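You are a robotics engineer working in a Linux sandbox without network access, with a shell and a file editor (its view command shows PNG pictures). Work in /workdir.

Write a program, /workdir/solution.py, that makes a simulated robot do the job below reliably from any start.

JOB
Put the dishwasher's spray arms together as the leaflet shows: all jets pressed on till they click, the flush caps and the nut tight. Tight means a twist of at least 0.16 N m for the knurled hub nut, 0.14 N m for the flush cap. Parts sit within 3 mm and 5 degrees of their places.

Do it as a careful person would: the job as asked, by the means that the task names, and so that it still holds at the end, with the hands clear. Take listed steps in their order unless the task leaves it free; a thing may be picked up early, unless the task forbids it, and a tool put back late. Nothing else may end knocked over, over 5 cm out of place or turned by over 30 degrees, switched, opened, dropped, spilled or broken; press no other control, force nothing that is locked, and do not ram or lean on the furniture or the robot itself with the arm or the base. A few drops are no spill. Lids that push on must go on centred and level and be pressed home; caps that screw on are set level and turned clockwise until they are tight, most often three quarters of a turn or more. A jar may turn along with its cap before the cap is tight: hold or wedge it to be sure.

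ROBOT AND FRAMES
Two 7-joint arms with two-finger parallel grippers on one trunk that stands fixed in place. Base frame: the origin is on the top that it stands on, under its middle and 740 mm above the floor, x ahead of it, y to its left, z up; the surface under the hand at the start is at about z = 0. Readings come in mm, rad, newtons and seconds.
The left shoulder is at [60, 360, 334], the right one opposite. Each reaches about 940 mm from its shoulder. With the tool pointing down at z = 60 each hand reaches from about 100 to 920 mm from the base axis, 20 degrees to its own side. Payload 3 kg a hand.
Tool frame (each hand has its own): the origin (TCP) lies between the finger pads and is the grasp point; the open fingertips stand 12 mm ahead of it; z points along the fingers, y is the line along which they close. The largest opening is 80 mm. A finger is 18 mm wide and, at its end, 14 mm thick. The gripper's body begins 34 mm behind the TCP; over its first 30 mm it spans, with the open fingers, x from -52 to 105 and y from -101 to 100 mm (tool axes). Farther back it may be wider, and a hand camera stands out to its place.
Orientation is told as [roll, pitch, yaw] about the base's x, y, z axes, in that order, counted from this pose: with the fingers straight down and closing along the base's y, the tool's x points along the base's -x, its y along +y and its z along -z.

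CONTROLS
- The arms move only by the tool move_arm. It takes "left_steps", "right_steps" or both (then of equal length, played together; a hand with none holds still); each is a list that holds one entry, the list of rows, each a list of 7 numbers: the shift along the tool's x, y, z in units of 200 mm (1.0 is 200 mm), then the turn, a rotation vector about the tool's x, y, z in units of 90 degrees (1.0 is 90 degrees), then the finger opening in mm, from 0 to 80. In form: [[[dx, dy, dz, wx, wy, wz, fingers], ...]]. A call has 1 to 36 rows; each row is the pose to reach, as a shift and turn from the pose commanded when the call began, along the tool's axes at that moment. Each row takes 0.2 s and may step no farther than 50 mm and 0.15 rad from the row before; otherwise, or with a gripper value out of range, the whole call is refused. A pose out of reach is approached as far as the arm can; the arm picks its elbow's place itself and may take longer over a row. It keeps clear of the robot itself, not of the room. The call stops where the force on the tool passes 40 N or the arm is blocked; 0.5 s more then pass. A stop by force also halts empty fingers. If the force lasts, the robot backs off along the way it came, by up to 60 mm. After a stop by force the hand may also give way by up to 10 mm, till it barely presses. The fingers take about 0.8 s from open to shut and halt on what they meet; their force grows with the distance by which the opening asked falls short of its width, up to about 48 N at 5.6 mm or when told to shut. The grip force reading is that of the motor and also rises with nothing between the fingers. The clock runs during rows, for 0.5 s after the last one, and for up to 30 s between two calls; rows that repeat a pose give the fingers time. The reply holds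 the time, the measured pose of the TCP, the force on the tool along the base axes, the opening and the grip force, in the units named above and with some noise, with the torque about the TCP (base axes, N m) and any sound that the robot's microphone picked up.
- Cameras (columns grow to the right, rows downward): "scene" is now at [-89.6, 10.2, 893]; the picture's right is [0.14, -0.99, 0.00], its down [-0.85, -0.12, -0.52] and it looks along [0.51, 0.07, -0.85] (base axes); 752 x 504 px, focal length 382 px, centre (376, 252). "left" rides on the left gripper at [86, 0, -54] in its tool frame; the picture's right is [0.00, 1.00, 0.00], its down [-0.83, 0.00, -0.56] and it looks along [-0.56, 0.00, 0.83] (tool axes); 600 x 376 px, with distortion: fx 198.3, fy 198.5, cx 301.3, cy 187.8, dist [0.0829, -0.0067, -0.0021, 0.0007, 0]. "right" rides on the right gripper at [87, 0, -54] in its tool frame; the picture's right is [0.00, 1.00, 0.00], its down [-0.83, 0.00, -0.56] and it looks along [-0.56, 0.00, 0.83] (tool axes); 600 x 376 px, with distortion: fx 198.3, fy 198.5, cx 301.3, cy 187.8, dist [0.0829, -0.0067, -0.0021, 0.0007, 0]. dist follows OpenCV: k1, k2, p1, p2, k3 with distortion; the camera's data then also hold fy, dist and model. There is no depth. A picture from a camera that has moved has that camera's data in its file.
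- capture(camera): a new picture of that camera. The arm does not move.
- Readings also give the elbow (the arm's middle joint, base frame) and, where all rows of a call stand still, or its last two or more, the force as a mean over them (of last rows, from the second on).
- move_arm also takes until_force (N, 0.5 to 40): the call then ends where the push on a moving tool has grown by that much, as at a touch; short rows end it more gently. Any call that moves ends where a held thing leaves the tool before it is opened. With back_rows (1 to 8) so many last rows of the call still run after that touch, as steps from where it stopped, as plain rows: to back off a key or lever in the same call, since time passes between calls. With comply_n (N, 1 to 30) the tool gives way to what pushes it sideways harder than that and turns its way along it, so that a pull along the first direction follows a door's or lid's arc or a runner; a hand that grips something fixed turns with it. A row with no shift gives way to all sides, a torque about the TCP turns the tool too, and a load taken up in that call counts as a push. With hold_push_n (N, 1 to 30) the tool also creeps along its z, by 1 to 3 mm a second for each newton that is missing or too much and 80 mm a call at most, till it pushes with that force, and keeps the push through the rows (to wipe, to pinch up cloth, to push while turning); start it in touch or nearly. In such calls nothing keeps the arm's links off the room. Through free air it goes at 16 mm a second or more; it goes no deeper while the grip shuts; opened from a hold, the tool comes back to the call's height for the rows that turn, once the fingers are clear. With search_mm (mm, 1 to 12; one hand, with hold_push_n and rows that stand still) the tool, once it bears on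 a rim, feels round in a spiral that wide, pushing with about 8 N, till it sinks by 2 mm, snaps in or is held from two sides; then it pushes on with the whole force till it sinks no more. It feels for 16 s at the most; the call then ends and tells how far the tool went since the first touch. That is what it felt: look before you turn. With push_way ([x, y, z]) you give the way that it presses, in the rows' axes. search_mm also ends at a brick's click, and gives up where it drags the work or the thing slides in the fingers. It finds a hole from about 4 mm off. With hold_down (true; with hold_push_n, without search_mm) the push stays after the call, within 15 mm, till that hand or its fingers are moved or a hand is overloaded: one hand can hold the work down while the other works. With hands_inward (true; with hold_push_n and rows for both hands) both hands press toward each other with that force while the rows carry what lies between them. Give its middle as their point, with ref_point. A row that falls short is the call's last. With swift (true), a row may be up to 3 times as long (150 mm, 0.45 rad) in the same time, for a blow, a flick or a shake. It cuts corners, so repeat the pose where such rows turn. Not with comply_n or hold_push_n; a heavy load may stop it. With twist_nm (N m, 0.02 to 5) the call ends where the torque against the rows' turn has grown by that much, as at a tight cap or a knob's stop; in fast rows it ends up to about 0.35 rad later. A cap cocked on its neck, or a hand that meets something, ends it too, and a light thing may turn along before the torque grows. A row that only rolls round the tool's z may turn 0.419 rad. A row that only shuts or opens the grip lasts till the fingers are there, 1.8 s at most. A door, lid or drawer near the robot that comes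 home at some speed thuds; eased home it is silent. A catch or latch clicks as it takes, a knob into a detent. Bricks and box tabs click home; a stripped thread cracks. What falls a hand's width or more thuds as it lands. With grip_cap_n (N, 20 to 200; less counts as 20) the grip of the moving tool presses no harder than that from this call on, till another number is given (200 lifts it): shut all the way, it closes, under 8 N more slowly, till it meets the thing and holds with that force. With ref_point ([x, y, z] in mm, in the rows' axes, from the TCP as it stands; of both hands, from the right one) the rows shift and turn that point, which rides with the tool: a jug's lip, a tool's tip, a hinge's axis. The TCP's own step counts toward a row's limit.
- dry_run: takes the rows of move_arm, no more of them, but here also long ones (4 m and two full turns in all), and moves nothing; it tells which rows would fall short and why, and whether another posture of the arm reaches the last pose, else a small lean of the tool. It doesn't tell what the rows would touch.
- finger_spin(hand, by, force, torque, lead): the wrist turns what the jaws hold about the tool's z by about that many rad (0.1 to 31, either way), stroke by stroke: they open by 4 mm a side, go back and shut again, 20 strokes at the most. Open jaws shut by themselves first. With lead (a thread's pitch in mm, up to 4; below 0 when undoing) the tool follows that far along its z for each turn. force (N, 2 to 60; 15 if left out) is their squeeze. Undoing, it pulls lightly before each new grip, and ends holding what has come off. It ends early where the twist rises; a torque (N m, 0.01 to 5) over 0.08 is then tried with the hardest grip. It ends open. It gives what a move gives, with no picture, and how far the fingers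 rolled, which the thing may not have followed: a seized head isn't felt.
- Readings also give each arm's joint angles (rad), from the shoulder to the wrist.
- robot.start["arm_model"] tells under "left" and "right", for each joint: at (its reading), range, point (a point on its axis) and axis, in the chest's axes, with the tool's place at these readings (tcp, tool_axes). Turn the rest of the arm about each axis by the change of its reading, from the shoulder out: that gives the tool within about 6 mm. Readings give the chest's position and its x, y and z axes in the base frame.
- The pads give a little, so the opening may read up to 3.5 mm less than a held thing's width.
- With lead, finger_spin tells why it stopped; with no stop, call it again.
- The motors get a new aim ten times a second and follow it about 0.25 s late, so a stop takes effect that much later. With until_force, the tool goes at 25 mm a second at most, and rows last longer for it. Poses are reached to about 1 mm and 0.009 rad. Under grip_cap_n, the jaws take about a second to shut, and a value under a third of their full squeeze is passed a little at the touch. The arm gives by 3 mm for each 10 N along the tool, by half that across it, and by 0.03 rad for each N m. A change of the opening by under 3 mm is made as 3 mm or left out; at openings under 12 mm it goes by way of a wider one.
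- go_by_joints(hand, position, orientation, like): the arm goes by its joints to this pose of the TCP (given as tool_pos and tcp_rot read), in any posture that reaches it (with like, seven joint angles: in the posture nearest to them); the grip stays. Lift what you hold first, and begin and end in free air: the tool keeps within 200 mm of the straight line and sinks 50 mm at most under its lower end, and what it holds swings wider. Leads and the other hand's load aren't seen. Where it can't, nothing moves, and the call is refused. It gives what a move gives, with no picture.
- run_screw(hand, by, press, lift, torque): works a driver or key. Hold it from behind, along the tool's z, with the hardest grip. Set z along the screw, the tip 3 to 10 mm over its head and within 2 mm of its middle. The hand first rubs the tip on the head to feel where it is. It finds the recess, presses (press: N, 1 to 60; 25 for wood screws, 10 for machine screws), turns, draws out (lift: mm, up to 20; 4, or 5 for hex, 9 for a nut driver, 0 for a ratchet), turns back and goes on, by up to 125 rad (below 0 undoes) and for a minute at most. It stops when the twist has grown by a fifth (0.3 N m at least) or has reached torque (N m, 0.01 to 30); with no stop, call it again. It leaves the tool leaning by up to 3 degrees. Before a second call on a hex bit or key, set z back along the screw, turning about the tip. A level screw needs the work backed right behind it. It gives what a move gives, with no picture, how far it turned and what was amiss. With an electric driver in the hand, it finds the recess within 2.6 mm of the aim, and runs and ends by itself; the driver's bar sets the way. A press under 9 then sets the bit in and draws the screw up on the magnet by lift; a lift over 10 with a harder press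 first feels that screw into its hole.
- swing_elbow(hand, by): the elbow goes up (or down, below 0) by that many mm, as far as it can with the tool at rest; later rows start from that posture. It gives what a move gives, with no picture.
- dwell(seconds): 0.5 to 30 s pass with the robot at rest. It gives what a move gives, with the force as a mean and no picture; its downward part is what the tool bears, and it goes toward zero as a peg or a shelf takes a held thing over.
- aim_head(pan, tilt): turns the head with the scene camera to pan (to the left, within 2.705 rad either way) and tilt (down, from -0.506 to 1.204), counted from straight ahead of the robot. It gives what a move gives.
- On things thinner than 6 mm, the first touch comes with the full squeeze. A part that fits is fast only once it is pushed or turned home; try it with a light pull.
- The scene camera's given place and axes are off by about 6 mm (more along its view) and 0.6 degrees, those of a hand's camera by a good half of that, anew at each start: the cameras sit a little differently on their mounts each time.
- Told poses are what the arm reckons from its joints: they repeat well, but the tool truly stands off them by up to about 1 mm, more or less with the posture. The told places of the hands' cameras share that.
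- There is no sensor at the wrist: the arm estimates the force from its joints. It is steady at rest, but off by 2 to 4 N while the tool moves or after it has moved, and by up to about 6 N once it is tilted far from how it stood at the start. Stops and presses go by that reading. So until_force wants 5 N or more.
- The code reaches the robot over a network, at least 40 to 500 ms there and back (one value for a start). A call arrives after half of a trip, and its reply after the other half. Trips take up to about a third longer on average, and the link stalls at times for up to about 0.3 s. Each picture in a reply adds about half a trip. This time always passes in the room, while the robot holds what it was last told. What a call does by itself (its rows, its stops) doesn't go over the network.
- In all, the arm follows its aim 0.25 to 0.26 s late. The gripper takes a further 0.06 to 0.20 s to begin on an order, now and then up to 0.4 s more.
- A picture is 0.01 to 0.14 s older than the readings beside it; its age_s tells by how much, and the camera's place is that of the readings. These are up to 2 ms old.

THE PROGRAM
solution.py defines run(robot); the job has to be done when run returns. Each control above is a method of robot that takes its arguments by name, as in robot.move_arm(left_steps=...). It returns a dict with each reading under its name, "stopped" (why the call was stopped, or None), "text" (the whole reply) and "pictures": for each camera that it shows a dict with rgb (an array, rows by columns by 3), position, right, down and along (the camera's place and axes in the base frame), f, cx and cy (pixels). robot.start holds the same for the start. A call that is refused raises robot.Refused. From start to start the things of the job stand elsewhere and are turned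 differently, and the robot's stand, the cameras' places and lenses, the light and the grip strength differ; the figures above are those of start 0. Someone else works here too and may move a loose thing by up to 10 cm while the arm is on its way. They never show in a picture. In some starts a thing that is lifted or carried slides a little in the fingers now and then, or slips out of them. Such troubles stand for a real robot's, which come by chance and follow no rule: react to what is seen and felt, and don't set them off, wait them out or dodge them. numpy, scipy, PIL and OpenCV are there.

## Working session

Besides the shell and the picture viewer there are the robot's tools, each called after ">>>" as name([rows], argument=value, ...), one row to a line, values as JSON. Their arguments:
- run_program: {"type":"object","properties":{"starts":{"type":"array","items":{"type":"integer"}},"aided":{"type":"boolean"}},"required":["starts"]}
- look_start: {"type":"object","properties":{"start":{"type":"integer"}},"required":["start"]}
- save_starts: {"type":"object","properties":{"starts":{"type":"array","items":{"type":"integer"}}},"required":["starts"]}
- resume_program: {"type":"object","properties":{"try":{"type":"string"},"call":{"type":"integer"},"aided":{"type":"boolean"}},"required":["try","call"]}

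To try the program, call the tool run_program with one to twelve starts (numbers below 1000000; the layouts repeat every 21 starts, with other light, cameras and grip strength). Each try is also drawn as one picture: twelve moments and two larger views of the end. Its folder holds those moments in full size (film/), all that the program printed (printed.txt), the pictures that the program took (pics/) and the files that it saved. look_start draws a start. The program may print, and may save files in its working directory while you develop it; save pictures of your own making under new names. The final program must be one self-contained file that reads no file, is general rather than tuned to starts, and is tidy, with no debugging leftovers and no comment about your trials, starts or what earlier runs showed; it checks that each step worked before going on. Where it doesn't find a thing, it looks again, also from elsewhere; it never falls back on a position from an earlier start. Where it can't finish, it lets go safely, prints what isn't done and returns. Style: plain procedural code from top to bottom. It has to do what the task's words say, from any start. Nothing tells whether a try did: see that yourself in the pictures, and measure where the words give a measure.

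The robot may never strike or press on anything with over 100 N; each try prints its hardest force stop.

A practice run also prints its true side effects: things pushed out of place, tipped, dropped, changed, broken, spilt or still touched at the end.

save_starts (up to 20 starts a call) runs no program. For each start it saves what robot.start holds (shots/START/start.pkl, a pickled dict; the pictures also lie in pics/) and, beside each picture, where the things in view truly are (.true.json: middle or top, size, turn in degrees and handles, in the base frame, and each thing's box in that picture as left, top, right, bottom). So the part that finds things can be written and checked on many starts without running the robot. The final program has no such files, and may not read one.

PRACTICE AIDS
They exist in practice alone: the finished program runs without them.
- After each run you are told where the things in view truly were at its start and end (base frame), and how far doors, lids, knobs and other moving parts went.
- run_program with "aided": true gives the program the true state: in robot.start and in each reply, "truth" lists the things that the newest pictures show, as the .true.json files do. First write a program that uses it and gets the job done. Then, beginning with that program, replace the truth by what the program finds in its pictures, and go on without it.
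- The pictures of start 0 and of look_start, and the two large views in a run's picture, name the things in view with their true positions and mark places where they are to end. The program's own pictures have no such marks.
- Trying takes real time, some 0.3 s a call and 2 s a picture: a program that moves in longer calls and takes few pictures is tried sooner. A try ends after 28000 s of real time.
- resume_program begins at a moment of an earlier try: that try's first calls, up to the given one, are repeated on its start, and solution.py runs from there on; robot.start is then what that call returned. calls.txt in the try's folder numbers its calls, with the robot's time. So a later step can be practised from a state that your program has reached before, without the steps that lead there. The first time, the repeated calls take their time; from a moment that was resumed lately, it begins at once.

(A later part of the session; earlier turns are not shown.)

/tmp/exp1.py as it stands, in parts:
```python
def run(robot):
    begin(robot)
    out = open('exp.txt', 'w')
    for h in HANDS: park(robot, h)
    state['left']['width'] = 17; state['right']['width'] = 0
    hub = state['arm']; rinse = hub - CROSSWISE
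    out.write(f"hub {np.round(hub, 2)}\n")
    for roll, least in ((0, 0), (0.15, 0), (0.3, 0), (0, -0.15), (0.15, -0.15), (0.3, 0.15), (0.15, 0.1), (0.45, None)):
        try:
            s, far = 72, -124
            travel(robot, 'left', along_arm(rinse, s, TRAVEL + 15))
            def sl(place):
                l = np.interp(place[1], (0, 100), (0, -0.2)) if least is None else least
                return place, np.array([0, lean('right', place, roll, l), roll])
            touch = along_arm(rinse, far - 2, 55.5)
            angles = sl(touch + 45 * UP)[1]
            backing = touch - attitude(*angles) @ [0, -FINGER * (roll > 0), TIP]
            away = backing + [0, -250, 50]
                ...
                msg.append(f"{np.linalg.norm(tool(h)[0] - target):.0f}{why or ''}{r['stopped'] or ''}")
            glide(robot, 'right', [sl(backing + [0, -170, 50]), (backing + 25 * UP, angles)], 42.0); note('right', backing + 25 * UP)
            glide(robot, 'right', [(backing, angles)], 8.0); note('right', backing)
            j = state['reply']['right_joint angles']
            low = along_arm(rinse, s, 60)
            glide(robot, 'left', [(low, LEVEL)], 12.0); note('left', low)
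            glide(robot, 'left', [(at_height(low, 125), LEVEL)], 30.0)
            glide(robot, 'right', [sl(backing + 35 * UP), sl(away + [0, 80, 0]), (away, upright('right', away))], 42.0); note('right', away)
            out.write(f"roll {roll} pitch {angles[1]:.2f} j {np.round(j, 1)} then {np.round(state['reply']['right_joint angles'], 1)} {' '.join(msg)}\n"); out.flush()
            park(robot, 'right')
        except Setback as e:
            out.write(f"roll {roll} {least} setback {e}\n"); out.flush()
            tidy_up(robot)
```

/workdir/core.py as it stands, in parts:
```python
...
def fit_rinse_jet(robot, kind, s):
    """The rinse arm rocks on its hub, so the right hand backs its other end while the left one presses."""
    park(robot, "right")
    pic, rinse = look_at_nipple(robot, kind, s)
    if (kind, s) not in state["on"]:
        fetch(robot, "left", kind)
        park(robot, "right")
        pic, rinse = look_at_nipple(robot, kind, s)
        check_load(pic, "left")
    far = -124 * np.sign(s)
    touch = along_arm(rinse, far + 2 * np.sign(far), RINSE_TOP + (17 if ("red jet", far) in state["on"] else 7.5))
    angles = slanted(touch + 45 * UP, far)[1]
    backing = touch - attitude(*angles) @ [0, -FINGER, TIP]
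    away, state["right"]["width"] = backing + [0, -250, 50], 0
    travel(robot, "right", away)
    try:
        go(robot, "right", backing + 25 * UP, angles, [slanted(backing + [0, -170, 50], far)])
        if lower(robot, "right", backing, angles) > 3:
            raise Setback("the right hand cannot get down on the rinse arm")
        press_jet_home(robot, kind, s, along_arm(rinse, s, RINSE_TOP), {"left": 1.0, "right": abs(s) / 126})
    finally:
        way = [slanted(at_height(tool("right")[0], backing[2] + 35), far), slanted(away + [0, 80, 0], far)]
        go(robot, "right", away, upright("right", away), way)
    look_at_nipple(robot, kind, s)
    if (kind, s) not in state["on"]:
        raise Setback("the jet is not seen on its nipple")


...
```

>>> run_program(starts=[115,109,113,108,107,106], aided=true)

```text
start 115: the program ran to its end; ended at 116 s after 61 calls; force stops 0; side effects: none; picture: runs/040_start115/film.png
truly, at the start (base frame, mm): wash arm middle [452.0, 120.0, 34.0], turned -85.0 degrees; hub seal middle [363.0, -264.0, 14.0], turned -92.0 degrees; rinse arm middle [477.0, -190.0, 15.0], turned -92.0 degrees; bearing washer middle [416.0, -265.0, 14.0], turned -92.0 degrees; knurled hub nut middle [474.0, -267.0, 11.0], turned -92.0 degrees; blue wash jet middle [325.0, 510.0, 13.0], turned -90.0 degrees; blue wash jet middle [324.0, 367.0, 9.0], turned 30.0 degrees; blue wash jet middle [383.0, 510.0, 13.0], turned -90.0 degrees; blue wash jet middle [369.0, 452.0, 13.0], turned 142.0 degrees; blue wash jet middle [440.0, 510.0, 13.0], turned -90.0 degrees; blue wash jet middle [517.0, 408.0, 13.0], turned 179.0 degrees; flush cap middle [534.0, -269.0, 11.0], turned -92.0 degrees; flush cap middle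 [592.0, -271.0, 11.0], turned -92.0 degrees; red rinse jet middle [498.0, 510.0, 13.0], turned -90.0 degrees; white rinse jet middle [555.0, 510.0, 13.0], turned -90.0 degrees; red rinse jet middle [586.0, 420.0, 13.0], turned -125.0 degrees
truly, at the end (base frame, mm): wash arm middle [452.0, 120.0, 34.0], turned -85.0 degrees; hub seal middle [363.0, -264.0, 14.0], turned -92.0 degrees; rinse arm middle [477.0, -190.0, 15.0], turned -92.0 degrees; bearing washer middle [416.0, -265.0, 14.0], turned -92.0 degrees; knurled hub nut middle [474.0, -267.0, 11.0], turned -92.0 degrees; blue wash jet middle [325.0, 510.0, 13.0], turned -90.0 degrees; blue wash jet middle [324.0, 367.0, 9.0], turned 30.0 degrees; blue wash jet middle [383.0, 510.0, 13.0], turned -90.0 degrees; blue wash jet middle [369.0, 452.0, 13.0], turned 142.0 degrees; blue wash jet middle [440.0, 510.0, 13.0], turned -90.0 degrees; blue wash jet middle [517.0, 408.0, 13.0], turned 179.0 degrees; flush cap middle [534.0, -269.0, 11.0], turned -92.0 degrees; flush cap middle [592.0, -271.0, 11.0], turned -92.0 degrees; red rinse jet middle [498.0, 510.0, 13.0], turned -90.0 degrees; white rinse jet middle [555.0, 510.0, 13.0], turned -90.0 degrees; red rinse jet middle [586.0, 420.0, 13.0], turned -125.0 degrees

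start 109: the program ran to its end; ended at 116 s after 61 calls; force stops 0; side effects: none; picture: runs/040_start109/film.png
truly, at the start (base frame, mm): wash arm middle [420.0, 18.0, 34.0], turned -95.0 degrees; hub seal middle [328.0, -360.0, 14.0], turned -90.0 degrees; rinse arm middle [440.0, -283.0, 15.0], turned -90.0 degrees; bearing washer middle [382.0, -360.0, 14.0], turned -90.0 degrees; knurled hub nut middle [440.0, -360.0, 11.0], turned -90.0 degrees; blue wash jet middle [325.0, 410.0, 13.0], turned -90.0 degrees; blue wash jet middle [565.0, 217.0, 9.0], turned 13.0 degrees; blue wash jet middle [383.0, 410.0, 13.0], turned -90.0 degrees; blue wash jet middle [440.0, 317.0, 13.0], turned -81.0 degrees; blue wash jet middle [440.0, 410.0, 13.0], turned -90.0 degrees; blue wash jet middle [516.0, 241.0, 9.0], turned -167.0 degrees; flush cap middle [500.0, -360.0, 11.0], turned -90.0 degrees; flush cap middle [558.0, -360.0, 11.0], turned -90.0 degrees; red rinse jet middle [498.0, 410.0, 13.0], turned -90.0 degrees; white rinse jet middle [490.0, 313.0, 13.0], turned 22.0 degrees; white rinse jet middle [555.0, 410.0, 13.0], turned -90.0 degrees
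truly, at the end (base frame, mm): wash arm middle [420.0, 18.0, 34.0], turned -95.0 degrees; hub seal middle [328.0, -360.0, 14.0], turned -90.0 degrees; rinse arm middle [440.0, -283.0, 15.0], turned -90.0 degrees; bearing washer middle [382.0, -360.0, 14.0], turned -90.0 degrees; knurled hub nut middle [440.0, -360.0, 11.0], turned -90.0 degrees; blue wash jet middle [325.0, 410.0, 13.0], turned -90.0 degrees; blue wash jet middle [565.0, 217.0, 9.0], turned 13.0 degrees; blue wash jet middle [383.0, 410.0, 13.0], turned -90.0 degrees; blue wash jet middle [440.0, 317.0, 13.0], turned -81.0 degrees; blue wash jet middle [440.0, 410.0, 13.0], turned -90.0 degrees; blue wash jet middle [516.0, 241.0, 9.0], turned -167.0 degrees; flush cap middle [500.0, -360.0, 11.0], turned -90.0 degrees; flush cap middle [558.0, -360.0, 11.0], turned -90.0 degrees; red rinse jet middle [498.0, 410.0, 13.0], turned -90.0 degrees; white rinse jet middle [490.0, 313.0, 13.0], turned 22.0 degrees; white rinse jet middle [555.0, 410.0, 13.0], turned -90.0 degrees

start 113: the program ran to its end; ended at 127 s after 63 calls; force stops 0; side effects: none; picture: runs/040_start113/film.png
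truly, at the start (base frame, mm): wash arm middle [441.0, -38.0, 34.0], turned -93.0 degrees; hub seal middle [338.0, -418.0, 14.0], turned -88.0 degrees; rinse arm middle [447.0, -337.0, 15.0], turned -88.0 degrees; bearing washer middle [392.0, -416.0, 14.0], turned -88.0 degrees; knurled hub nut middle [450.0, -414.0, 11.0], turned -88.0 degrees; blue wash jet middle [316.0, 380.0, 13.0], turned -85.0 degrees; blue wash jet middle [525.0, 183.0, 9.0], turned 20.0 degrees; blue wash jet middle [373.0, 385.0, 13.0], turned -85.0 degrees; blue wash jet middle [380.0, 292.0, 13.0], turned 132.0 degrees; blue wash jet middle [430.0, 390.0, 13.0], turned -85.0 degrees; blue wash jet middle [540.0, 226.0, 9.0], turned 9.0 degrees; flush cap middle [510.0, -412.0, 11.0], turned -88.0 degrees; flush cap middle [568.0, -410.0, 11.0], turned -88.0 degrees; red rinse jet middle [488.0, 395.0, 13.0], turned -85.0 degrees; white rinse jet middle [531.0, 303.0, 13.0], turned 160.0 degrees; white rinse jet middle [545.0, 399.0, 13.0], turned -85.0 degrees
truly, at the end (base frame, mm): wash arm middle [441.0, -38.0, 34.0], turned -93.0 degrees; hub seal middle [338.0, -418.0, 14.0], turned -88.0 degrees; rinse arm middle [447.0, -337.0, 15.0], turned -88.0 degrees; bearing washer middle [392.0, -416.0, 14.0], turned -88.0 degrees; knurled hub nut middle [450.0, -414.0, 11.0], turned -88.0 degrees; blue wash jet middle [316.0, 380.0, 13.0], turned -85.0 degrees; blue wash jet middle [525.0, 183.0, 9.0], turned 20.0 degrees; blue wash jet middle [373.0, 385.0, 13.0], turned -85.0 degrees; blue wash jet middle [380.0, 292.0, 13.0], turned 132.0 degrees; blue wash jet middle [430.0, 390.0, 13.0], turned -85.0 degrees; blue wash jet middle [540.0, 226.0, 9.0], turned 9.0 degrees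; flush cap middle [510.0, -412.0, 11.0], turned -88.0 degrees; flush cap middle [568.0, -410.0, 11.0], turned -88.0 degrees; red rinse jet middle [488.0, 395.0, 13.0], turned -85.0 degrees; white rinse jet middle [531.0, 303.0, 13.0], turned 160.0 degrees; white rinse jet middle [545.0, 399.0, 13.0], turned -85.0 degrees

start 108: the program ran to its end; ended at 125 s after 61 calls; force stops 0; side effects: none; picture: runs/040_start108/film.png
truly, at the start (base frame, mm): wash arm middle [485.0, 133.0, 34.0], turned -92.0 degrees; hub seal middle [352.0, -257.0, 14.0], turned -93.0 degrees; rinse arm middle [468.0, -187.0, 15.0], turned -93.0 degrees; bearing washer middle [406.0, -260.0, 14.0], turned -93.0 degrees; knurled hub nut middle [464.0, -263.0, 11.0], turned -93.0 degrees; blue wash jet middle [333.0, 501.0, 13.0], turned -86.0 degrees; blue wash jet middle [562.0, 286.0, 9.0], turned -88.0 degrees; blue wash jet middle [391.0, 504.0, 13.0], turned -86.0 degrees; blue wash jet middle [539.0, 407.0, 13.0], turned -59.0 degrees; blue wash jet middle [448.0, 508.0, 13.0], turned -86.0 degrees; blue wash jet middle [343.0, 434.0, 13.0], turned -108.0 degrees; flush cap middle [524.0, -267.0, 11.0], turned -93.0 degrees; flush cap middle [582.0, -270.0, 11.0], turned -93.0 degrees; red rinse jet middle [505.0, 511.0, 13.0], turned -86.0 degrees; white rinse jet middle [581.0, 338.0, 9.0], turned -94.0 degrees; white rinse jet middle [563.0, 515.0, 13.0], turned -86.0 degrees
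truly, at the end (base frame, mm): wash arm middle [485.0, 133.0, 34.0], turned -92.0 degrees; hub seal middle [352.0, -257.0, 14.0], turned -93.0 degrees; rinse arm middle [468.0, -187.0, 15.0], turned -93.0 degrees; bearing washer middle [406.0, -260.0, 14.0], turned -93.0 degrees; knurled hub nut middle [464.0, -263.0, 11.0], turned -93.0 degrees; blue wash jet middle [333.0, 501.0, 13.0], turned -86.0 degrees; blue wash jet middle [562.0, 286.0, 9.0], turned -88.0 degrees; blue wash jet middle [391.0, 504.0, 13.0], turned -86.0 degrees; blue wash jet middle [539.0, 407.0, 13.0], turned -59.0 degrees; blue wash jet middle [448.0, 508.0, 13.0], turned -86.0 degrees; blue wash jet middle [343.0, 434.0, 13.0], turned -108.0 degrees; flush cap middle [524.0, -267.0, 11.0], turned -93.0 degrees; flush cap middle [582.0, -270.0, 11.0], turned -93.0 degrees; red rinse jet middle [505.0, 511.0, 13.0], turned -86.0 degrees; white rinse jet middle [581.0, 338.0, 9.0], turned -94.0 degrees; white rinse jet middle [563.0, 515.0, 13.0], turned -86.0 degrees

start 107: the program ran to its end; ended at 122 s after 63 calls; force stops 0; side effects: none; picture: runs/040_start107/film.png
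truly, at the start (base frame, mm): wash arm middle [437.0, 16.0, 34.0], turned -90.0 degrees; hub seal middle [338.0, -355.0, 14.0], turned -91.0 degrees; rinse arm middle [452.0, -280.0, 15.0], turned -91.0 degrees; bearing washer middle [392.0, -356.0, 14.0], turned -91.0 degrees; knurled hub nut middle [450.0, -357.0, 11.0], turned -91.0 degrees; blue wash jet middle [336.0, 392.0, 13.0], turned -83.0 degrees; blue wash jet middle [357.0, 333.0, 13.0], turned 51.0 degrees; blue wash jet middle [393.0, 399.0, 13.0], turned -83.0 degrees; blue wash jet middle [537.0, 172.0, 9.0], turned -120.0 degrees; blue wash jet middle [450.0, 406.0, 13.0], turned -83.0 degrees; blue wash jet middle [516.0, 236.0, 9.0], turned 33.0 degrees; flush cap middle [510.0, -359.0, 11.0], turned -91.0 degrees; flush cap middle [568.0, -360.0, 11.0], turned -91.0 degrees; red rinse jet middle [507.0, 412.0, 13.0], turned -83.0 degrees; white rinse jet middle [464.0, 348.0, 13.0], turned 44.0 degrees; white rinse jet middle [565.0, 419.0, 13.0], turned -83.0 degrees
truly, at the end (base frame, mm): wash arm middle [437.0, 16.0, 34.0], turned -90.0 degrees; hub seal middle [338.0, -355.0, 14.0], turned -91.0 degrees; rinse arm middle [452.0, -280.0, 15.0], turned -91.0 degrees; bearing washer middle [392.0, -356.0, 14.0], turned -91.0 degrees; knurled hub nut middle [450.0, -357.0, 11.0], turned -91.0 degrees; blue wash jet middle [336.0, 392.0, 13.0], turned -83.0 degrees; blue wash jet middle [357.0, 333.0, 13.0], turned 51.0 degrees; blue wash jet middle [393.0, 399.0, 13.0], turned -83.0 degrees; blue wash jet middle [537.0, 172.0, 9.0], turned -120.0 degrees; blue wash jet middle [450.0, 406.0, 13.0], turned -83.0 degrees; blue wash jet middle [516.0, 236.0, 9.0], turned 33.0 degrees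; flush cap middle [510.0, -359.0, 11.0], turned -91.0 degrees; flush cap middle [568.0, -360.0, 11.0], turned -91.0 degrees; red rinse jet middle [507.0, 412.0, 13.0], turned -83.0 degrees; white rinse jet middle [464.0, 348.0, 13.0], turned 44.0 degrees; white rinse jet middle [565.0, 419.0, 13.0], turned -83.0 degrees

start 106: the program ran to its end; ended at 118 s after 61 calls; force stops 0; side effects: none; picture: runs/040_start106/film.png
truly, at the start (base frame, mm): wash arm middle [452.0, 33.0, 34.0], turned 89.0 degrees; hub seal middle [376.0, -363.0, 14.0], turned -88.0 degrees; rinse arm middle [485.0, -281.0, 15.0], turned -88.0 degrees; bearing washer middle [430.0, -361.0, 14.0], turned -88.0 degrees; knurled hub nut middle [488.0, -358.0, 11.0], turned -88.0 degrees; blue wash jet middle [325.0, 410.0, 13.0], turned -90.0 degrees; blue wash jet middle [551.0, 155.0, 9.0], turned -118.0 degrees; blue wash jet middle [383.0, 410.0, 13.0], turned -90.0 degrees; blue wash jet middle [549.0, 225.0, 9.0], turned 117.0 degrees; blue wash jet middle [440.0, 410.0, 13.0], turned -90.0 degrees; blue wash jet middle [414.0, 303.0, 13.0], turned 108.0 degrees; flush cap middle [548.0, -356.0, 11.0], turned -88.0 degrees; flush cap middle [606.0, -353.0, 11.0], turned -88.0 degrees; red rinse jet middle [498.0, 410.0, 13.0], turned -90.0 degrees; white rinse jet middle [411.0, 349.0, 13.0], turned -4.0 degrees; white rinse jet middle [555.0, 410.0, 13.0], turned -90.0 degrees
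truly, at the end (base frame, mm): wash arm middle [452.0, 33.0, 34.0], turned 89.0 degrees; hub seal middle [376.0, -363.0, 14.0], turned -88.0 degrees; rinse arm middle [485.0, -281.0, 15.0], turned -88.0 degrees; bearing washer middle [430.0, -361.0, 14.0], turned -88.0 degrees; knurled hub nut middle [488.0, -358.0, 11.0], turned -88.0 degrees; blue wash jet middle [325.0, 410.0, 13.0], turned -90.0 degrees; blue wash jet middle [551.0, 155.0, 9.0], turned -118.0 degrees; blue wash jet middle [383.0, 410.0, 13.0], turned -90.0 degrees; blue wash jet middle [549.0, 225.0, 9.0], turned 117.0 degrees; blue wash jet middle [440.0, 410.0, 13.0], turned -90.0 degrees; blue wash jet middle [414.0, 303.0, 13.0], turned 108.0 degrees; flush cap middle [548.0, -356.0, 11.0], turned -88.0 degrees; flush cap middle [606.0, -353.0, 11.0], turned -88.0 degrees; red rinse jet middle [498.0, 410.0, 13.0], turned -90.0 degrees; white rinse jet middle [411.0, 349.0, 13.0], turned -4.0 degrees; white rinse jet middle [555.0, 410.0, 13.0], turned -90.0 degrees
```

```bash
cd /workdir; for d in runs/040_*; do cat $d/exp.txt | sed -E 's/ +/ /g; s/\[ /[/g' | cut -c1-230; done
```

```text
hub [458. 28. 1.57]
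roll 0 pitch 0.00 j [0.6 0.1 0.3 2.6 -0.1 0.4 1. ] then [0.6 0.2 0.3 2.6 -0.1 0.4 1. ] 54['row 6 (row 6: the arm would meet the other arm; short by 20.0 mm and 0'] 64['row 1 (row 1: the arm would meet the other arm; short by 8.0 m
roll 0.15 pitch 0.00 j [0.8 0.2 0.2 2.6 0.3 0.2 0.7] then [0.8 0.2 0.2 2.6 0.2 0.2 0.7] 30['row 7 (row 7: the arm would meet the other arm; short by 30.0 mm and 0'] 42['row 1 (row 1: the arm would meet the other arm; short by 6.0 
roll 0.3 pitch 0.00 j [1.4 0.4 -0.3 2.5 1.3 0.3 -0.1] then [0.7 -0.2 -0.2 3. -0.1 0.4 0.5] 2 1 0 1
roll 0 pitch -0.15 j [0.8 0.3 0.1 2.5 -0.6 0.3 1.5] then [0.7 -0.2 -0.2 3. -0. 0.4 0.5] 1 1 0 2
roll 0.15 pitch -0.15 j [1.1 0.3 -0.1 2.6 -0.1 0. 1.1] then [0.7 -0.2 -0.2 3. -0.1 0.4 0.5] 2 0 0 2
roll 0.3 pitch 0.15 j [1.2 0.2 -0.3 2.5 1. 0.4 0.1] then [1.2 0.2 -0.3 2.5 1. 0.4 0.1] 21['row 9 (row 9: the arm would meet the other arm; short by 22.0 mm and 0'] 34['row 1 (row 1: the arm would meet the other arm; short by 5.0 m
roll 0.15 pitch 0.10 j [0.4 0.2 0.5 2.6 0.3 0.3 0.6] then [0.4 0.2 0.5 2.6 0.3 0.3 0.6] 42['row 6 (row 6: the arm would meet the other arm; short by 7.0 mm and 0.'] 52['row 1 (row 1: the arm would meet the other arm; short by 7.0 
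roll 0.45 pitch -0.06 j [1.1 0.3 0. 2.4 1.8 0.2 -0.7] then [0.4 -0.2 0.1 3. 0.1 0.4 0.4] 0 0 1 1
hub [434. 8. 1.57]
roll 0 pitch 0.00 j [0.5 0.1 0.4 2.7 -0.1 0.3 1. ] then [0.5 0.1 0.4 2.7 -0.1 0.3 1. ] 44['row 6 (row 6: the arm would meet the other arm; short by 10.0 mm and 0'] 54['row 1 (row 1: the arm would meet the other arm; short by 7.0 m
roll 0.15 pitch 0.00 j [0.7 0.2 0.2 2.7 0.3 0.2 0.7] then [0.8 0.2 0.2 2.7 0.3 0.2 0.7] 25['row 7 (row 7: the arm would meet the other arm; short by 24.0 mm and 0'] 36['row 1 (row 1: the arm would meet the other arm; short by 7.0 
roll 0.3 pitch 0.00 j [1.2 0.3 -0.1 2.5 1.3 0.2 -0.1] then [0.6 -0.3 -0.2 3. 0.1 0.6 0.4] 2 1 0 1
roll 0 pitch -0.15 j [0.9 0.3 0.1 2.6 -0.6 0.2 1.5] then [0.6 -0.3 -0.2 3. 0.1 0.6 0.3] 1 1 1 1
roll 0.15 pitch -0.15 j [1.2 0.3 -0.2 2.7 0.1 -0. 1. ] then [0.7 -0.3 -0.3 3. 0. 0.6 0.4] 2 1 0 1
roll 0.3 pitch 0.15 j [1.4 0.2 -0.4 2.6 1.1 0.4 0. ] then [1.4 0.2 -0.4 2.6 1.1 0.4 0. ] 16['row 8 (row 8: the arm would meet the other arm; short by 16.0 mm and 0'] 30['row 1 (row 1: the arm would meet the other arm; short by 3.0
roll 0.15 pitch 0.10 j [0.4 0.2 0.6 2.7 0.3 0.3 0.6] then [0.4 0.2 0.6 2.7 0.3 0.3 0.6] 35['row 7 (row 7: the arm would meet the other arm; short by 36.0 mm and 0'] 47['row 1 (row 1: the arm would meet the other arm; short by 7.0 
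roll 0.45 pitch -0.02 j [1.6 0.3 -0.5 2.5 1.8 0.3 -0.6] then [0.8 -0.3 -0.4 3. -0. 0.6 0.4] 0 1 0 2
hub [474. 132. 1.57]
roll 0 pitch 0.00 j [0.8 0.3 0.2 2.4 -0.1 0.5 1. ] then [0.8 0.3 0.2 2.4 -0.1 0.5 1. ] 74['row 5 (row 5: the arm would meet the other arm; short by 6.0 mm and 0.'] 82['row 1 (row 1: the arm would meet the other arm; short by 7.0 m
roll 0.15 pitch 0.00 j [0.8 0.3 0.2 2.4 0.1 0.3 0.9] then [0.8 0.3 0.2 2.3 0.1 0.3 0.9] 54['row 6 (row 6: the arm would meet the other arm; short by 20.0 mm and 0'] 62['row 1 (row 1: the arm would meet the other arm; short by 7.0 
roll 0.3 pitch 0.00 j [1. 0.5 0.1 2.2 0.6 0.2 0.5] then [1. 0.4 0. 2.3 0.6 0.2 0.5] 12['row 8 (row 8: the arm would meet the other arm; short by 12.0 mm and 0'] 1 1 251['row 1 (row 1: the arm would meet the other arm; short by 6.0
roll 0 pitch -0.15 j [0.7 0.5 0.4 2.2 -0.7 0.5 1.6] then [0.3 -0. 0.4 2.8 0.1 0.4 0.7] 1 1 0 2
roll 0.15 pitch -0.15 j [0.7 0.5 0.3 2.2 -0.6 0.3 1.5] then [0.3 -0. 0.5 2.8 0. 0.4 0.7] 0 0 0 1
roll 0.3 pitch 0.15 j [0.5 0.4 0.5 2.3 0.4 0.3 0.6] then [0.5 0.4 0.5 2.3 0.4 0.3 0.6] 34['row 9 (row 9: the arm would meet the other arm; short by 34.0 mm and 0'] 44['row 1 (row 1: the arm would meet the other arm; short by 6.0 m
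roll 0.15 pitch 0.10 j [0.8 0.3 0.2 2.3 0.2 0.4 0.8] then [0.8 0.3 0.2 2.3 0.2 0.4 0.8] 54['row 6 (row 6: the arm would meet the other arm; short by 20.0 mm and 0'] 64['row 1 (row 1: the arm would meet the other arm; short by 8.0 
roll 0.45 pitch -0.20 j [1.1 0.6 0.1 2.1 1.9 -0.1 -0.8] then [0.7 -0. 0. 2.8 -0. 0.4 0.7] 1 1 1 1
hub [422. 16. 1.47]
roll 0 pitch 0.00 j [0.5 0.1 0.4 2.7 -0.1 0.3 1. ] then [0.5 0.1 0.4 2.7 -0.1 0.3 1. ] 64['row 6 (row 6: the arm would meet the other arm; short by 30.0 mm and 0'] 73['row 1 (row 1: the arm would meet the other arm; short by 7.0 m
roll 0.15 pitch 0.00 j [0.8 0.1 0.2 2.7 0.3 0.2 0.7] then [0.8 0.1 0.2 2.7 0.3 0.2 0.7] 46['row 7 (row 7: the arm would meet the other arm; short by 12.0 mm and 0'] 56['row 1 (row 1: the arm would meet the other arm; short by 8.0 
roll 0.3 pitch 0.00 j [1.2 0.3 -0.1 2.5 1.3 0.1 -0.1] then [0.7 -0.3 -0.1 3. 0.1 0.6 0.4] 2 1 0 1
roll 0 pitch -0.15 j [0.8 0.3 0.2 2.5 -0.7 0.3 1.6] then [0.7 -0.3 -0.2 3. 0.1 0.6 0.4] 1 1 1 1
roll 0.15 pitch -0.15 j [1.3 0.3 -0.2 2.6 0. 0. 1.1] then [0.7 -0.2 -0.2 3. 0.1 0.6 0.4] 2 1 1 0
roll 0.3 pitch 0.15 j [1.3 0.2 -0.3 2.6 1. 0.4 0.1] then [1.3 0.2 -0.3 2.6 1. 0.4 0.1] 30['row 8 (row 8: the arm would meet the other arm; short by 30.0 mm and 0'] 42['row 1 (row 1: the arm would meet the other arm; short by 7.0 m
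roll 0.15 pitch 0.10 j [0.4 0.1 0.5 2.7 0.3 0.3 0.6] then [0.4 0.1 0.5 2.7 0.3 0.3 0.6] 52['row 6 (row 6: the arm would meet the other arm; short by 19.0 mm and 0'] 61['row 1 (row 1: the arm would meet the other arm; short by 7.0 
roll 0.45 pitch -0.06 j [1.4 0.3 -0.3 2.5 1.9 0.2 -0.7] then [0.7 -0.3 -0.3 3. 0.1 0.6 0.5] 0 1 0 1
hub [438. -44. 1.52]
roll 0 pitch 0.00 j [0.5 0. 0.3 2.8 0.1 0.4 0.7] then [0.5 0. 0.3 2.8 0.1 0.4 0.7] 58['row 6 (row 6: the arm would meet the other arm; short by 23.0 mm and 0'] 66['row 1 (row 1: the arm would meet the other arm; short by 6.0 mm an
roll 0.15 pitch 0.00 j [0.8 0.1 0.1 2.8 0.5 0.2 0.4] then [0.8 0.1 0.1 2.8 0.5 0.2 0.5] 34['row 7 (row 7: the arm would meet the other arm; short by 34.0 mm and 0'] 44['row 1 (row 1: the arm would meet the other arm; short by 7.0 
roll 0.3 pitch 0.00 j [1.2 0.2 -0.1 2.6 1.4 0.2 -0.3] then [0.5 -0.3 -0.2 3. -0. 0.6 0.3] 1 1 1 1
roll 0 pitch -0.15 j [0.9 0.2 -0. 2.7 -0.7 0.2 1.5] then [0.5 -0.3 -0.3 3. -0. 0.7 0.2] 0 0 1 2
roll 0.15 pitch -0.15 j [1.1 0.2 -0.1 2.8 0.1 -0.1 0.9] then [0.7 -0.3 -0.4 3. -0.1 0.7 0.3] 1 1 1 1
roll 0.3 pitch 0.15 j [0.4 0.1 0.5 2.7 0.9 0.3 0. ] then [0.4 0.1 0.5 2.7 0.9 0.3 0.1] 17['row 8 (row 8: the arm would meet the other arm; short by 17.0 mm and 0'] 33['row 1 (row 1: the arm would meet the other arm; short by 7.0 m
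roll 0.15 pitch 0.10 j [0.6 0.1 0.3 2.7 0.5 0.3 0.4] then [0.6 0.1 0.3 2.7 0.5 0.3 0.4] 40['row 6 (row 6: the arm would meet the other arm; short by 6.0 mm and 0.'] 49['row 1 (row 1: the arm would meet the other arm; short by 6.0 
roll 0.45 pitch 0.00 j [2.1 0.4 -1.1 2.6 1.9 0.6 -0.6] then [0.8 -0.3 -0.6 3. -0.2 0.7 0.4] 1 1 1 2
hub [446. 120. 1.68]
roll 0 pitch 0.00 j [0.7 0.3 0.3 2.4 -0.2 0.5 1.1] then [0.7 0.3 0.3 2.4 -0.2 0.5 1.1] 50['row 6 (row 6: the arm would meet the other arm; short by 16.0 mm and 0'] 59['row 1 (row 1: the arm would meet the other arm; short by 7.0 m
roll 0.15 pitch 0.00 j [0.9 0.3 0.2 2.4 0.1 0.3 0.9] then [0.9 0.3 0.2 2.4 0.1 0.3 0.9] 28['row 7 (row 7: the arm would meet the other arm; short by 29.0 mm and 0'] 40['row 1 (row 1: the arm would meet the other arm; short by 8.0 
roll 0.3 pitch 0.00 j [1.1 0.4 0. 2.3 0.9 0.2 0.3] then [0.8 -0.1 -0. 2.9 -0. 0.4 0.8] 1 1 0 2
roll 0 pitch -0.15 j [1. 0.4 0.1 2.3 -0.5 0.4 1.5] then [0.8 -0.1 -0.1 2.9 -0. 0.3 0.7] 1 1 1 0
roll 0.15 pitch -0.15 j [1.1 0.4 -0. 2.4 -0.3 0.2 1.3] then [0.8 -0.1 -0. 2.9 -0. 0.4 0.7] 2 1 1 0
roll 0.3 pitch 0.15 j [1.1 0.3 -0. 2.4 0.9 0.4 0.3] then [1.1 0.3 -0.1 2.3 0.8 0.4 0.3] 21['row 9 (row 9: the arm would meet the other arm; short by 20.0 mm and 0'] 34['row 1 (row 1: the arm would meet the other arm; short by 6.0 
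roll 0.15 pitch 0.10 j [0.6 0.3 0.4 2.4 0.1 0.4 0.9] then [0.6 0.3 0.4 2.4 0.1 0.4 0.9] 42['row 6 (row 6: the arm would meet the other arm; short by 9.0 mm and 0.'] 52['row 1 (row 1: the arm would meet the other arm; short by 6.0 
roll 0.45 pitch -0.20 j [1.3 0.5 -0. 2.2 2.1 -0. -0.9] then [0.5 -0.1 0.3 2.9 0.1 0.4 0.6] 1 1 1 1
```

```bash
cd /workdir && python3 - <<'E'
t=open('/tmp/exp1.py').read()
t=t.replace("for roll, least in ((0, 0), (0.15, 0), (0.3, 0), (0, -0.15), (0.15, -0.15), (0.3, 0.15), (0.15, 0.1), (0.45, None)):",
 "for roll, least, s in ((0, -0.15, 57), (0, -0.22, 72), (0, -0.22, 57), (0, -0.22, 42), (0, -0.3, 72), (0, -0.3, 42), (0, -0.22, 124)):")
t=t.replace("s, far = 72, -124","far = -124").replace('f"roll {roll} pitch','f"s {s} pitch').replace("[:70]","[14:45]")
open('/tmp/exp2.py','w').write(t)
E
cat core.py /tmp/exp2.py > solution.py
```

```text
(no output)
```

>>> run_program(starts=[115,109,113,108], aided=true)

```text
start 115: the program ran to its end; ended at 104 s after 58 calls; force stops 0; side effects: none; picture: runs/041_start115/film.png
truly, at the start (base frame, mm): wash arm middle [452.0, 120.0, 34.0], turned -85.0 degrees; hub seal middle [363.0, -264.0, 14.0], turned -92.0 degrees; rinse arm middle [477.0, -190.0, 15.0], turned -92.0 degrees; bearing washer middle [416.0, -265.0, 14.0], turned -92.0 degrees; knurled hub nut middle [474.0, -267.0, 11.0], turned -92.0 degrees; blue wash jet middle [325.0, 510.0, 13.0], turned -90.0 degrees; blue wash jet middle [324.0, 367.0, 9.0], turned 30.0 degrees; blue wash jet middle [383.0, 510.0, 13.0], turned -90.0 degrees; blue wash jet middle [369.0, 452.0, 13.0], turned 142.0 degrees; blue wash jet middle [440.0, 510.0, 13.0], turned -90.0 degrees; blue wash jet middle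 [517.0, 408.0, 13.0], turned 179.0 degrees; flush cap middle [534.0, -269.0, 11.0], turned -92.0 degrees; flush cap middle [592.0, -271.0, 11.0], turned -92.0 degrees; red rinse jet middle [498.0, 510.0, 13.0], turned -90.0 degrees; white rinse jet middle [555.0, 510.0, 13.0], turned -90.0 degrees; red rinse jet middle [586.0, 420.0, 13.0], turned -125.0 degrees
truly, at the end (base frame, mm): wash arm middle [452.0, 120.0, 34.0], turned -85.0 degrees; hub seal middle [363.0, -264.0, 14.0], turned -92.0 degrees; rinse arm middle [477.0, -190.0, 15.0], turned -92.0 degrees; bearing washer middle [416.0, -265.0, 14.0], turned -92.0 degrees; knurled hub nut middle [474.0, -267.0, 11.0], turned -92.0 degrees; blue wash jet middle [325.0, 510.0, 13.0], turned -90.0 degrees; blue wash jet middle [324.0, 367.0, 9.0], turned 30.0 degrees; blue wash jet middle [383.0, 510.0, 13.0], turned -90.0 degrees; blue wash jet middle [369.0, 452.0, 13.0], turned 142.0 degrees; blue wash jet middle [440.0, 510.0, 13.0], turned -90.0 degrees; blue wash jet middle [517.0, 408.0, 13.0], turned 179.0 degrees; flush cap middle [534.0, -269.0, 11.0], turned -92.0 degrees; flush cap middle [592.0, -271.0, 11.0], turned -92.0 degrees; red rinse jet middle [498.0, 510.0, 13.0], turned -90.0 degrees; white rinse jet middle [555.0, 510.0, 13.0], turned -90.0 degrees; red rinse jet middle [586.0, 420.0, 13.0], turned -125.0 degrees

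start 109: the program ran to its end; ended at 116 s after 61 calls; force stops 0; side effects: none; picture: runs/041_start109/film.png
truly, at the start (base frame, mm): wash arm middle [420.0, 18.0, 34.0], turned -95.0 degrees; hub seal middle [328.0, -360.0, 14.0], turned -90.0 degrees; rinse arm middle [440.0, -283.0, 15.0], turned -90.0 degrees; bearing washer middle [382.0, -360.0, 14.0], turned -90.0 degrees; knurled hub nut middle [440.0, -360.0, 11.0], turned -90.0 degrees; blue wash jet middle [325.0, 410.0, 13.0], turned -90.0 degrees; blue wash jet middle [565.0, 217.0, 9.0], turned 13.0 degrees; blue wash jet middle [383.0, 410.0, 13.0], turned -90.0 degrees; blue wash jet middle [440.0, 317.0, 13.0], turned -81.0 degrees; blue wash jet middle [440.0, 410.0, 13.0], turned -90.0 degrees; blue wash jet middle [516.0, 241.0, 9.0], turned -167.0 degrees; flush cap middle [500.0, -360.0, 11.0], turned -90.0 degrees; flush cap middle [558.0, -360.0, 11.0], turned -90.0 degrees; red rinse jet middle [498.0, 410.0, 13.0], turned -90.0 degrees; white rinse jet middle [490.0, 313.0, 13.0], turned 22.0 degrees; white rinse jet middle [555.0, 410.0, 13.0], turned -90.0 degrees
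truly, at the end (base frame, mm): wash arm middle [420.0, 18.0, 34.0], turned -95.0 degrees; hub seal middle [328.0, -360.0, 14.0], turned -90.0 degrees; rinse arm middle [440.0, -283.0, 15.0], turned -90.0 degrees; bearing washer middle [382.0, -360.0, 14.0], turned -90.0 degrees; knurled hub nut middle [440.0, -360.0, 11.0], turned -90.0 degrees; blue wash jet middle [325.0, 410.0, 13.0], turned -90.0 degrees; blue wash jet middle [565.0, 217.0, 9.0], turned 13.0 degrees; blue wash jet middle [383.0, 410.0, 13.0], turned -90.0 degrees; blue wash jet middle [440.0, 317.0, 13.0], turned -81.0 degrees; blue wash jet middle [440.0, 410.0, 13.0], turned -90.0 degrees; blue wash jet middle [516.0, 241.0, 9.0], turned -167.0 degrees; flush cap middle [500.0, -360.0, 11.0], turned -90.0 degrees; flush cap middle [558.0, -360.0, 11.0], turned -90.0 degrees; red rinse jet middle [498.0, 410.0, 13.0], turned -90.0 degrees; white rinse jet middle [490.0, 313.0, 13.0], turned 22.0 degrees; white rinse jet middle [555.0, 410.0, 13.0], turned -90.0 degrees

start 113: the program ran to its end; ended at 114 s after 58 calls; force stops 0; side effects: none; picture: runs/041_start113/film.png
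truly, at the start (base frame, mm): wash arm middle [441.0, -38.0, 34.0], turned -93.0 degrees; hub seal middle [338.0, -418.0, 14.0], turned -88.0 degrees; rinse arm middle [447.0, -337.0, 15.0], turned -88.0 degrees; bearing washer middle [392.0, -416.0, 14.0], turned -88.0 degrees; knurled hub nut middle [450.0, -414.0, 11.0], turned -88.0 degrees; blue wash jet middle [316.0, 380.0, 13.0], turned -85.0 degrees; blue wash jet middle [525.0, 183.0, 9.0], turned 20.0 degrees; blue wash jet middle [373.0, 385.0, 13.0], turned -85.0 degrees; blue wash jet middle [380.0, 292.0, 13.0], turned 132.0 degrees; blue wash jet middle [430.0, 390.0, 13.0], turned -85.0 degrees; blue wash jet middle [540.0, 226.0, 9.0], turned 9.0 degrees; flush cap middle [510.0, -412.0, 11.0], turned -88.0 degrees; flush cap middle [568.0, -410.0, 11.0], turned -88.0 degrees; red rinse jet middle [488.0, 395.0, 13.0], turned -85.0 degrees; white rinse jet middle [531.0, 303.0, 13.0], turned 160.0 degrees; white rinse jet middle [545.0, 399.0, 13.0], turned -85.0 degrees
truly, at the end (base frame, mm): wash arm middle [441.0, -38.0, 34.0], turned -93.0 degrees; hub seal middle [338.0, -418.0, 14.0], turned -88.0 degrees; rinse arm middle [447.0, -337.0, 15.0], turned -88.0 degrees; bearing washer middle [392.0, -416.0, 14.0], turned -88.0 degrees; knurled hub nut middle [450.0, -414.0, 11.0], turned -88.0 degrees; blue wash jet middle [316.0, 380.0, 13.0], turned -85.0 degrees; blue wash jet middle [525.0, 183.0, 9.0], turned 20.0 degrees; blue wash jet middle [373.0, 385.0, 13.0], turned -85.0 degrees; blue wash jet middle [380.0, 292.0, 13.0], turned 132.0 degrees; blue wash jet middle [430.0, 390.0, 13.0], turned -85.0 degrees; blue wash jet middle [540.0, 226.0, 9.0], turned 9.0 degrees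; flush cap middle [510.0, -412.0, 11.0], turned -88.0 degrees; flush cap middle [568.0, -410.0, 11.0], turned -88.0 degrees; red rinse jet middle [488.0, 395.0, 13.0], turned -85.0 degrees; white rinse jet middle [531.0, 303.0, 13.0], turned 160.0 degrees; white rinse jet middle [545.0, 399.0, 13.0], turned -85.0 degrees

start 108: the program ran to its end; ended at 115 s after 58 calls; force stops 0; side effects: none; picture: runs/041_start108/film.png
truly, at the start (base frame, mm): wash arm middle [485.0, 133.0, 34.0], turned -92.0 degrees; hub seal middle [352.0, -257.0, 14.0], turned -93.0 degrees; rinse arm middle [468.0, -187.0, 15.0], turned -93.0 degrees; bearing washer middle [406.0, -260.0, 14.0], turned -93.0 degrees; knurled hub nut middle [464.0, -263.0, 11.0], turned -93.0 degrees; blue wash jet middle [333.0, 501.0, 13.0], turned -86.0 degrees; blue wash jet middle [562.0, 286.0, 9.0], turned -88.0 degrees; blue wash jet middle [391.0, 504.0, 13.0], turned -86.0 degrees; blue wash jet middle [539.0, 407.0, 13.0], turned -59.0 degrees; blue wash jet middle [448.0, 508.0, 13.0], turned -86.0 degrees; blue wash jet middle [343.0, 434.0, 13.0], turned -108.0 degrees; flush cap middle [524.0, -267.0, 11.0], turned -93.0 degrees; flush cap middle [582.0, -270.0, 11.0], turned -93.0 degrees; red rinse jet middle [505.0, 511.0, 13.0], turned -86.0 degrees; white rinse jet middle [581.0, 338.0, 9.0], turned -94.0 degrees; white rinse jet middle [563.0, 515.0, 13.0], turned -86.0 degrees
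truly, at the end (base frame, mm): wash arm middle [485.0, 133.0, 34.0], turned -92.0 degrees; hub seal middle [352.0, -257.0, 14.0], turned -93.0 degrees; rinse arm middle [468.0, -187.0, 15.0], turned -93.0 degrees; bearing washer middle [406.0, -260.0, 14.0], turned -93.0 degrees; knurled hub nut middle [464.0, -263.0, 11.0], turned -93.0 degrees; blue wash jet middle [333.0, 501.0, 13.0], turned -86.0 degrees; blue wash jet middle [562.0, 286.0, 9.0], turned -88.0 degrees; blue wash jet middle [391.0, 504.0, 13.0], turned -86.0 degrees; blue wash jet middle [539.0, 407.0, 13.0], turned -59.0 degrees; blue wash jet middle [448.0, 508.0, 13.0], turned -86.0 degrees; blue wash jet middle [343.0, 434.0, 13.0], turned -108.0 degrees; flush cap middle [524.0, -267.0, 11.0], turned -93.0 degrees; flush cap middle [582.0, -270.0, 11.0], turned -93.0 degrees; red rinse jet middle [505.0, 511.0, 13.0], turned -86.0 degrees; white rinse jet middle [581.0, 338.0, 9.0], turned -94.0 degrees; white rinse jet middle [563.0, 515.0, 13.0], turned -86.0 degrees
```

```bash
cd /workdir; for d in runs/041_*; do cat $d/exp.txt | sed -E 's/ +/ /g; s/\[ /[/g' | cut -c1-200; done
```

```text
hub [474. 132. 1.57]
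s 57 pitch -0.15 j [0.9 0.5 0.2 2.2 -0.5 0.4 1.4] then [0.6 -0. 0.1 2.8 0. 0.4 0.7] 2 1 1 1
s 72 pitch -0.22 j [0.8 0.5 0.2 2.2 -0.7 0.4 1.6] then [0.5 -0. 0.2 2.8 0. 0.4 0.7] 1 1 1 2
s 57 pitch -0.22 j [0.8 0.5 0.2 2.2 -0.7 0.5 1.6] then [0.5 -0. 0.2 2.8 0. 0.4 0.7] 1 1 1 1
s 42 pitch -0.22 j [1. 0.5 0. 2.2 -0.5 0.4 1.5] then [0.7 -0. -0. 2.8 -0. 0.4 0.7] 1 1 1 1
s 72 pitch -0.30 j [1. 0.5 0. 2.2 -0.8 0.4 1.7] then [0.7 -0. -0. 2.8 0. 0.4 0.7] 1 1 1 2
s 42 pitch -0.30 j [1. 0.5 0.1 2.2 -0.8 0.4 1.7] then [0.7 -0. -0. 2.8 0. 0.4 0.7] 2 1 1 1
s 124 pitch -0.22 j [1. 0.5 0.1 2.2 -0.6 0.4 1.6] then [0.7 -0. 0. 2.8 0. 0.4 0.7] 2 1 1 1
hub [422. 16. 1.47]
s 57 pitch -0.15 j [1.1 0.3 -0.1 2.6 -0.4 0.2 1.4] then [0.9 -0.3 -0.5 3. -0.1 0.6 0.5] 2 1 1 1
s 72 pitch -0.22 j [0.3 0.4 0.7 2.5 -1.2 0.5 2. ] then [0.1 -0.3 0.4 3. 0.4 0.6 0.2] 1 1 1 2
s 57 pitch -0.22 j [0.3 0.4 0.7 2.5 -1.1 0.4 2. ] then [0.2 -0.2 0.4 3. 0.4 0.6 0.2] 1 1 0 1
s 42 pitch -0.22 j [-0.8 -0.7 2.1 2.5 1.1 0.4 0.4] then [-0.5 -0.4 1.1 2.9 0.8 0.8 -0.1] 1 1 0 1
s 72 pitch -0.30 j [-1. -0.5 2.3 2.6 0.5 0.1 0.8] then [-0.2 -0.3 0.8 3. 0.5 0.7 0.1] 2 1 0 1
s 42 pitch -0.30 j [-1.1 -0.5 2.3 2.6 0.4 0.1 0.9] then [-0.1 -0.3 0.8 3. 0.5 0.7 0.1] 1 0 1 1
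s 124 pitch -0.22 j [-1.2 -0.4 2.4 2.6 0.5 0.2 0.8] then [-0.1 -0.3 0.8 3. 0.5 0.7 0.1] 2 1 0 2
hub [438. -44. 1.52]
s 57 pitch -0.15 j [0.6 0.2 0.2 2.7 -0.8 0.2 1.6] then [0.3 -0.3 -0.1 3. 0.1 0.7 0.2] 2 1 1 1
s 72 pitch -0.22 j [0.5 0.2 0.3 2.7 -1.1 0.2 1.9] then [0.3 -0.3 -0.1 3. 0.1 0.7 0.2] 1 1 0 0
s 57 pitch -0.22 j [0.5 0.2 0.3 2.6 -1.1 0.2 1.9] then [0.3 -0.3 -0. 3. 0.1 0.7 0.2] 1 1 1 1
s 42 pitch -0.22 j [0.5 0.2 0.3 2.6 -1.1 0.2 1.9] then [0.3 -0.3 -0. 3. 0.1 0.7 0.2] 1 1 1 1
s 72 pitch -0.30 j [0.6 0.2 0.2 2.6 -1.3 0.3 2.1] then [0.5 -0.3 -0.3 3. 0. 0.7 0.2] 2 1 1 1
s 42 pitch -0.30 j [0.6 0.2 0.2 2.6 -1.3 0.3 2.1] then [0.5 -0.2 -0.3 3. 0. 0.7 0.2] 1 0 1 2
s 124 pitch -0.22 j [0.7 0.2 0.1 2.7 -1. 0.2 1.8] then [0.4 -0.3 -0.2 3. 0. 0.7 0.2] 2 0 0 1
hub [446. 120. 1.68]
s 57 pitch -0.15 j [0.8 0.4 0.3 2.3 -0.6 0.4 1.6] then [0.5 -0.1 0.2 2.9 0.1 0.3 0.6] 1 1 1 2
s 72 pitch -0.22 j [0.7 0.5 0.4 2.3 -0.9 0.5 1.8] then [0.6 -0.1 0.1 2.9 0.1 0.3 0.7] 1 0 1 2
s 57 pitch -0.22 j [0.7 0.5 0.3 2.3 -0.8 0.4 1.8] then [0.6 -0.1 0.2 2.9 0.1 0.3 0.7] 1 1 1 0
s 42 pitch -0.22 j [0.8 0.4 0.3 2.3 -0.8 0.4 1.8] then [0.6 -0.1 0.1 2.9 0.1 0.4 0.6] 1 0 0 2
s 72 pitch -0.30 j [0.6 0.5 0.4 2.3 -1.1 0.5 2. ] then [0.5 -0.1 0.2 2.9 0.1 0.3 0.6] 2 1 1 1
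s 42 pitch -0.30 j [0.6 0.5 0.4 2.3 -1.1 0.5 2. ] then [0.5 -0.1 0.2 2.9 0.1 0.4 0.6] 1 1 0 1
s 124 pitch -0.22 j [0.6 0.5 0.4 2.3 -0.9 0.5 1.8] then [0.6 -0.1 0.1 2.9 0.1 0.3 0.7] 2 1 0 1
```

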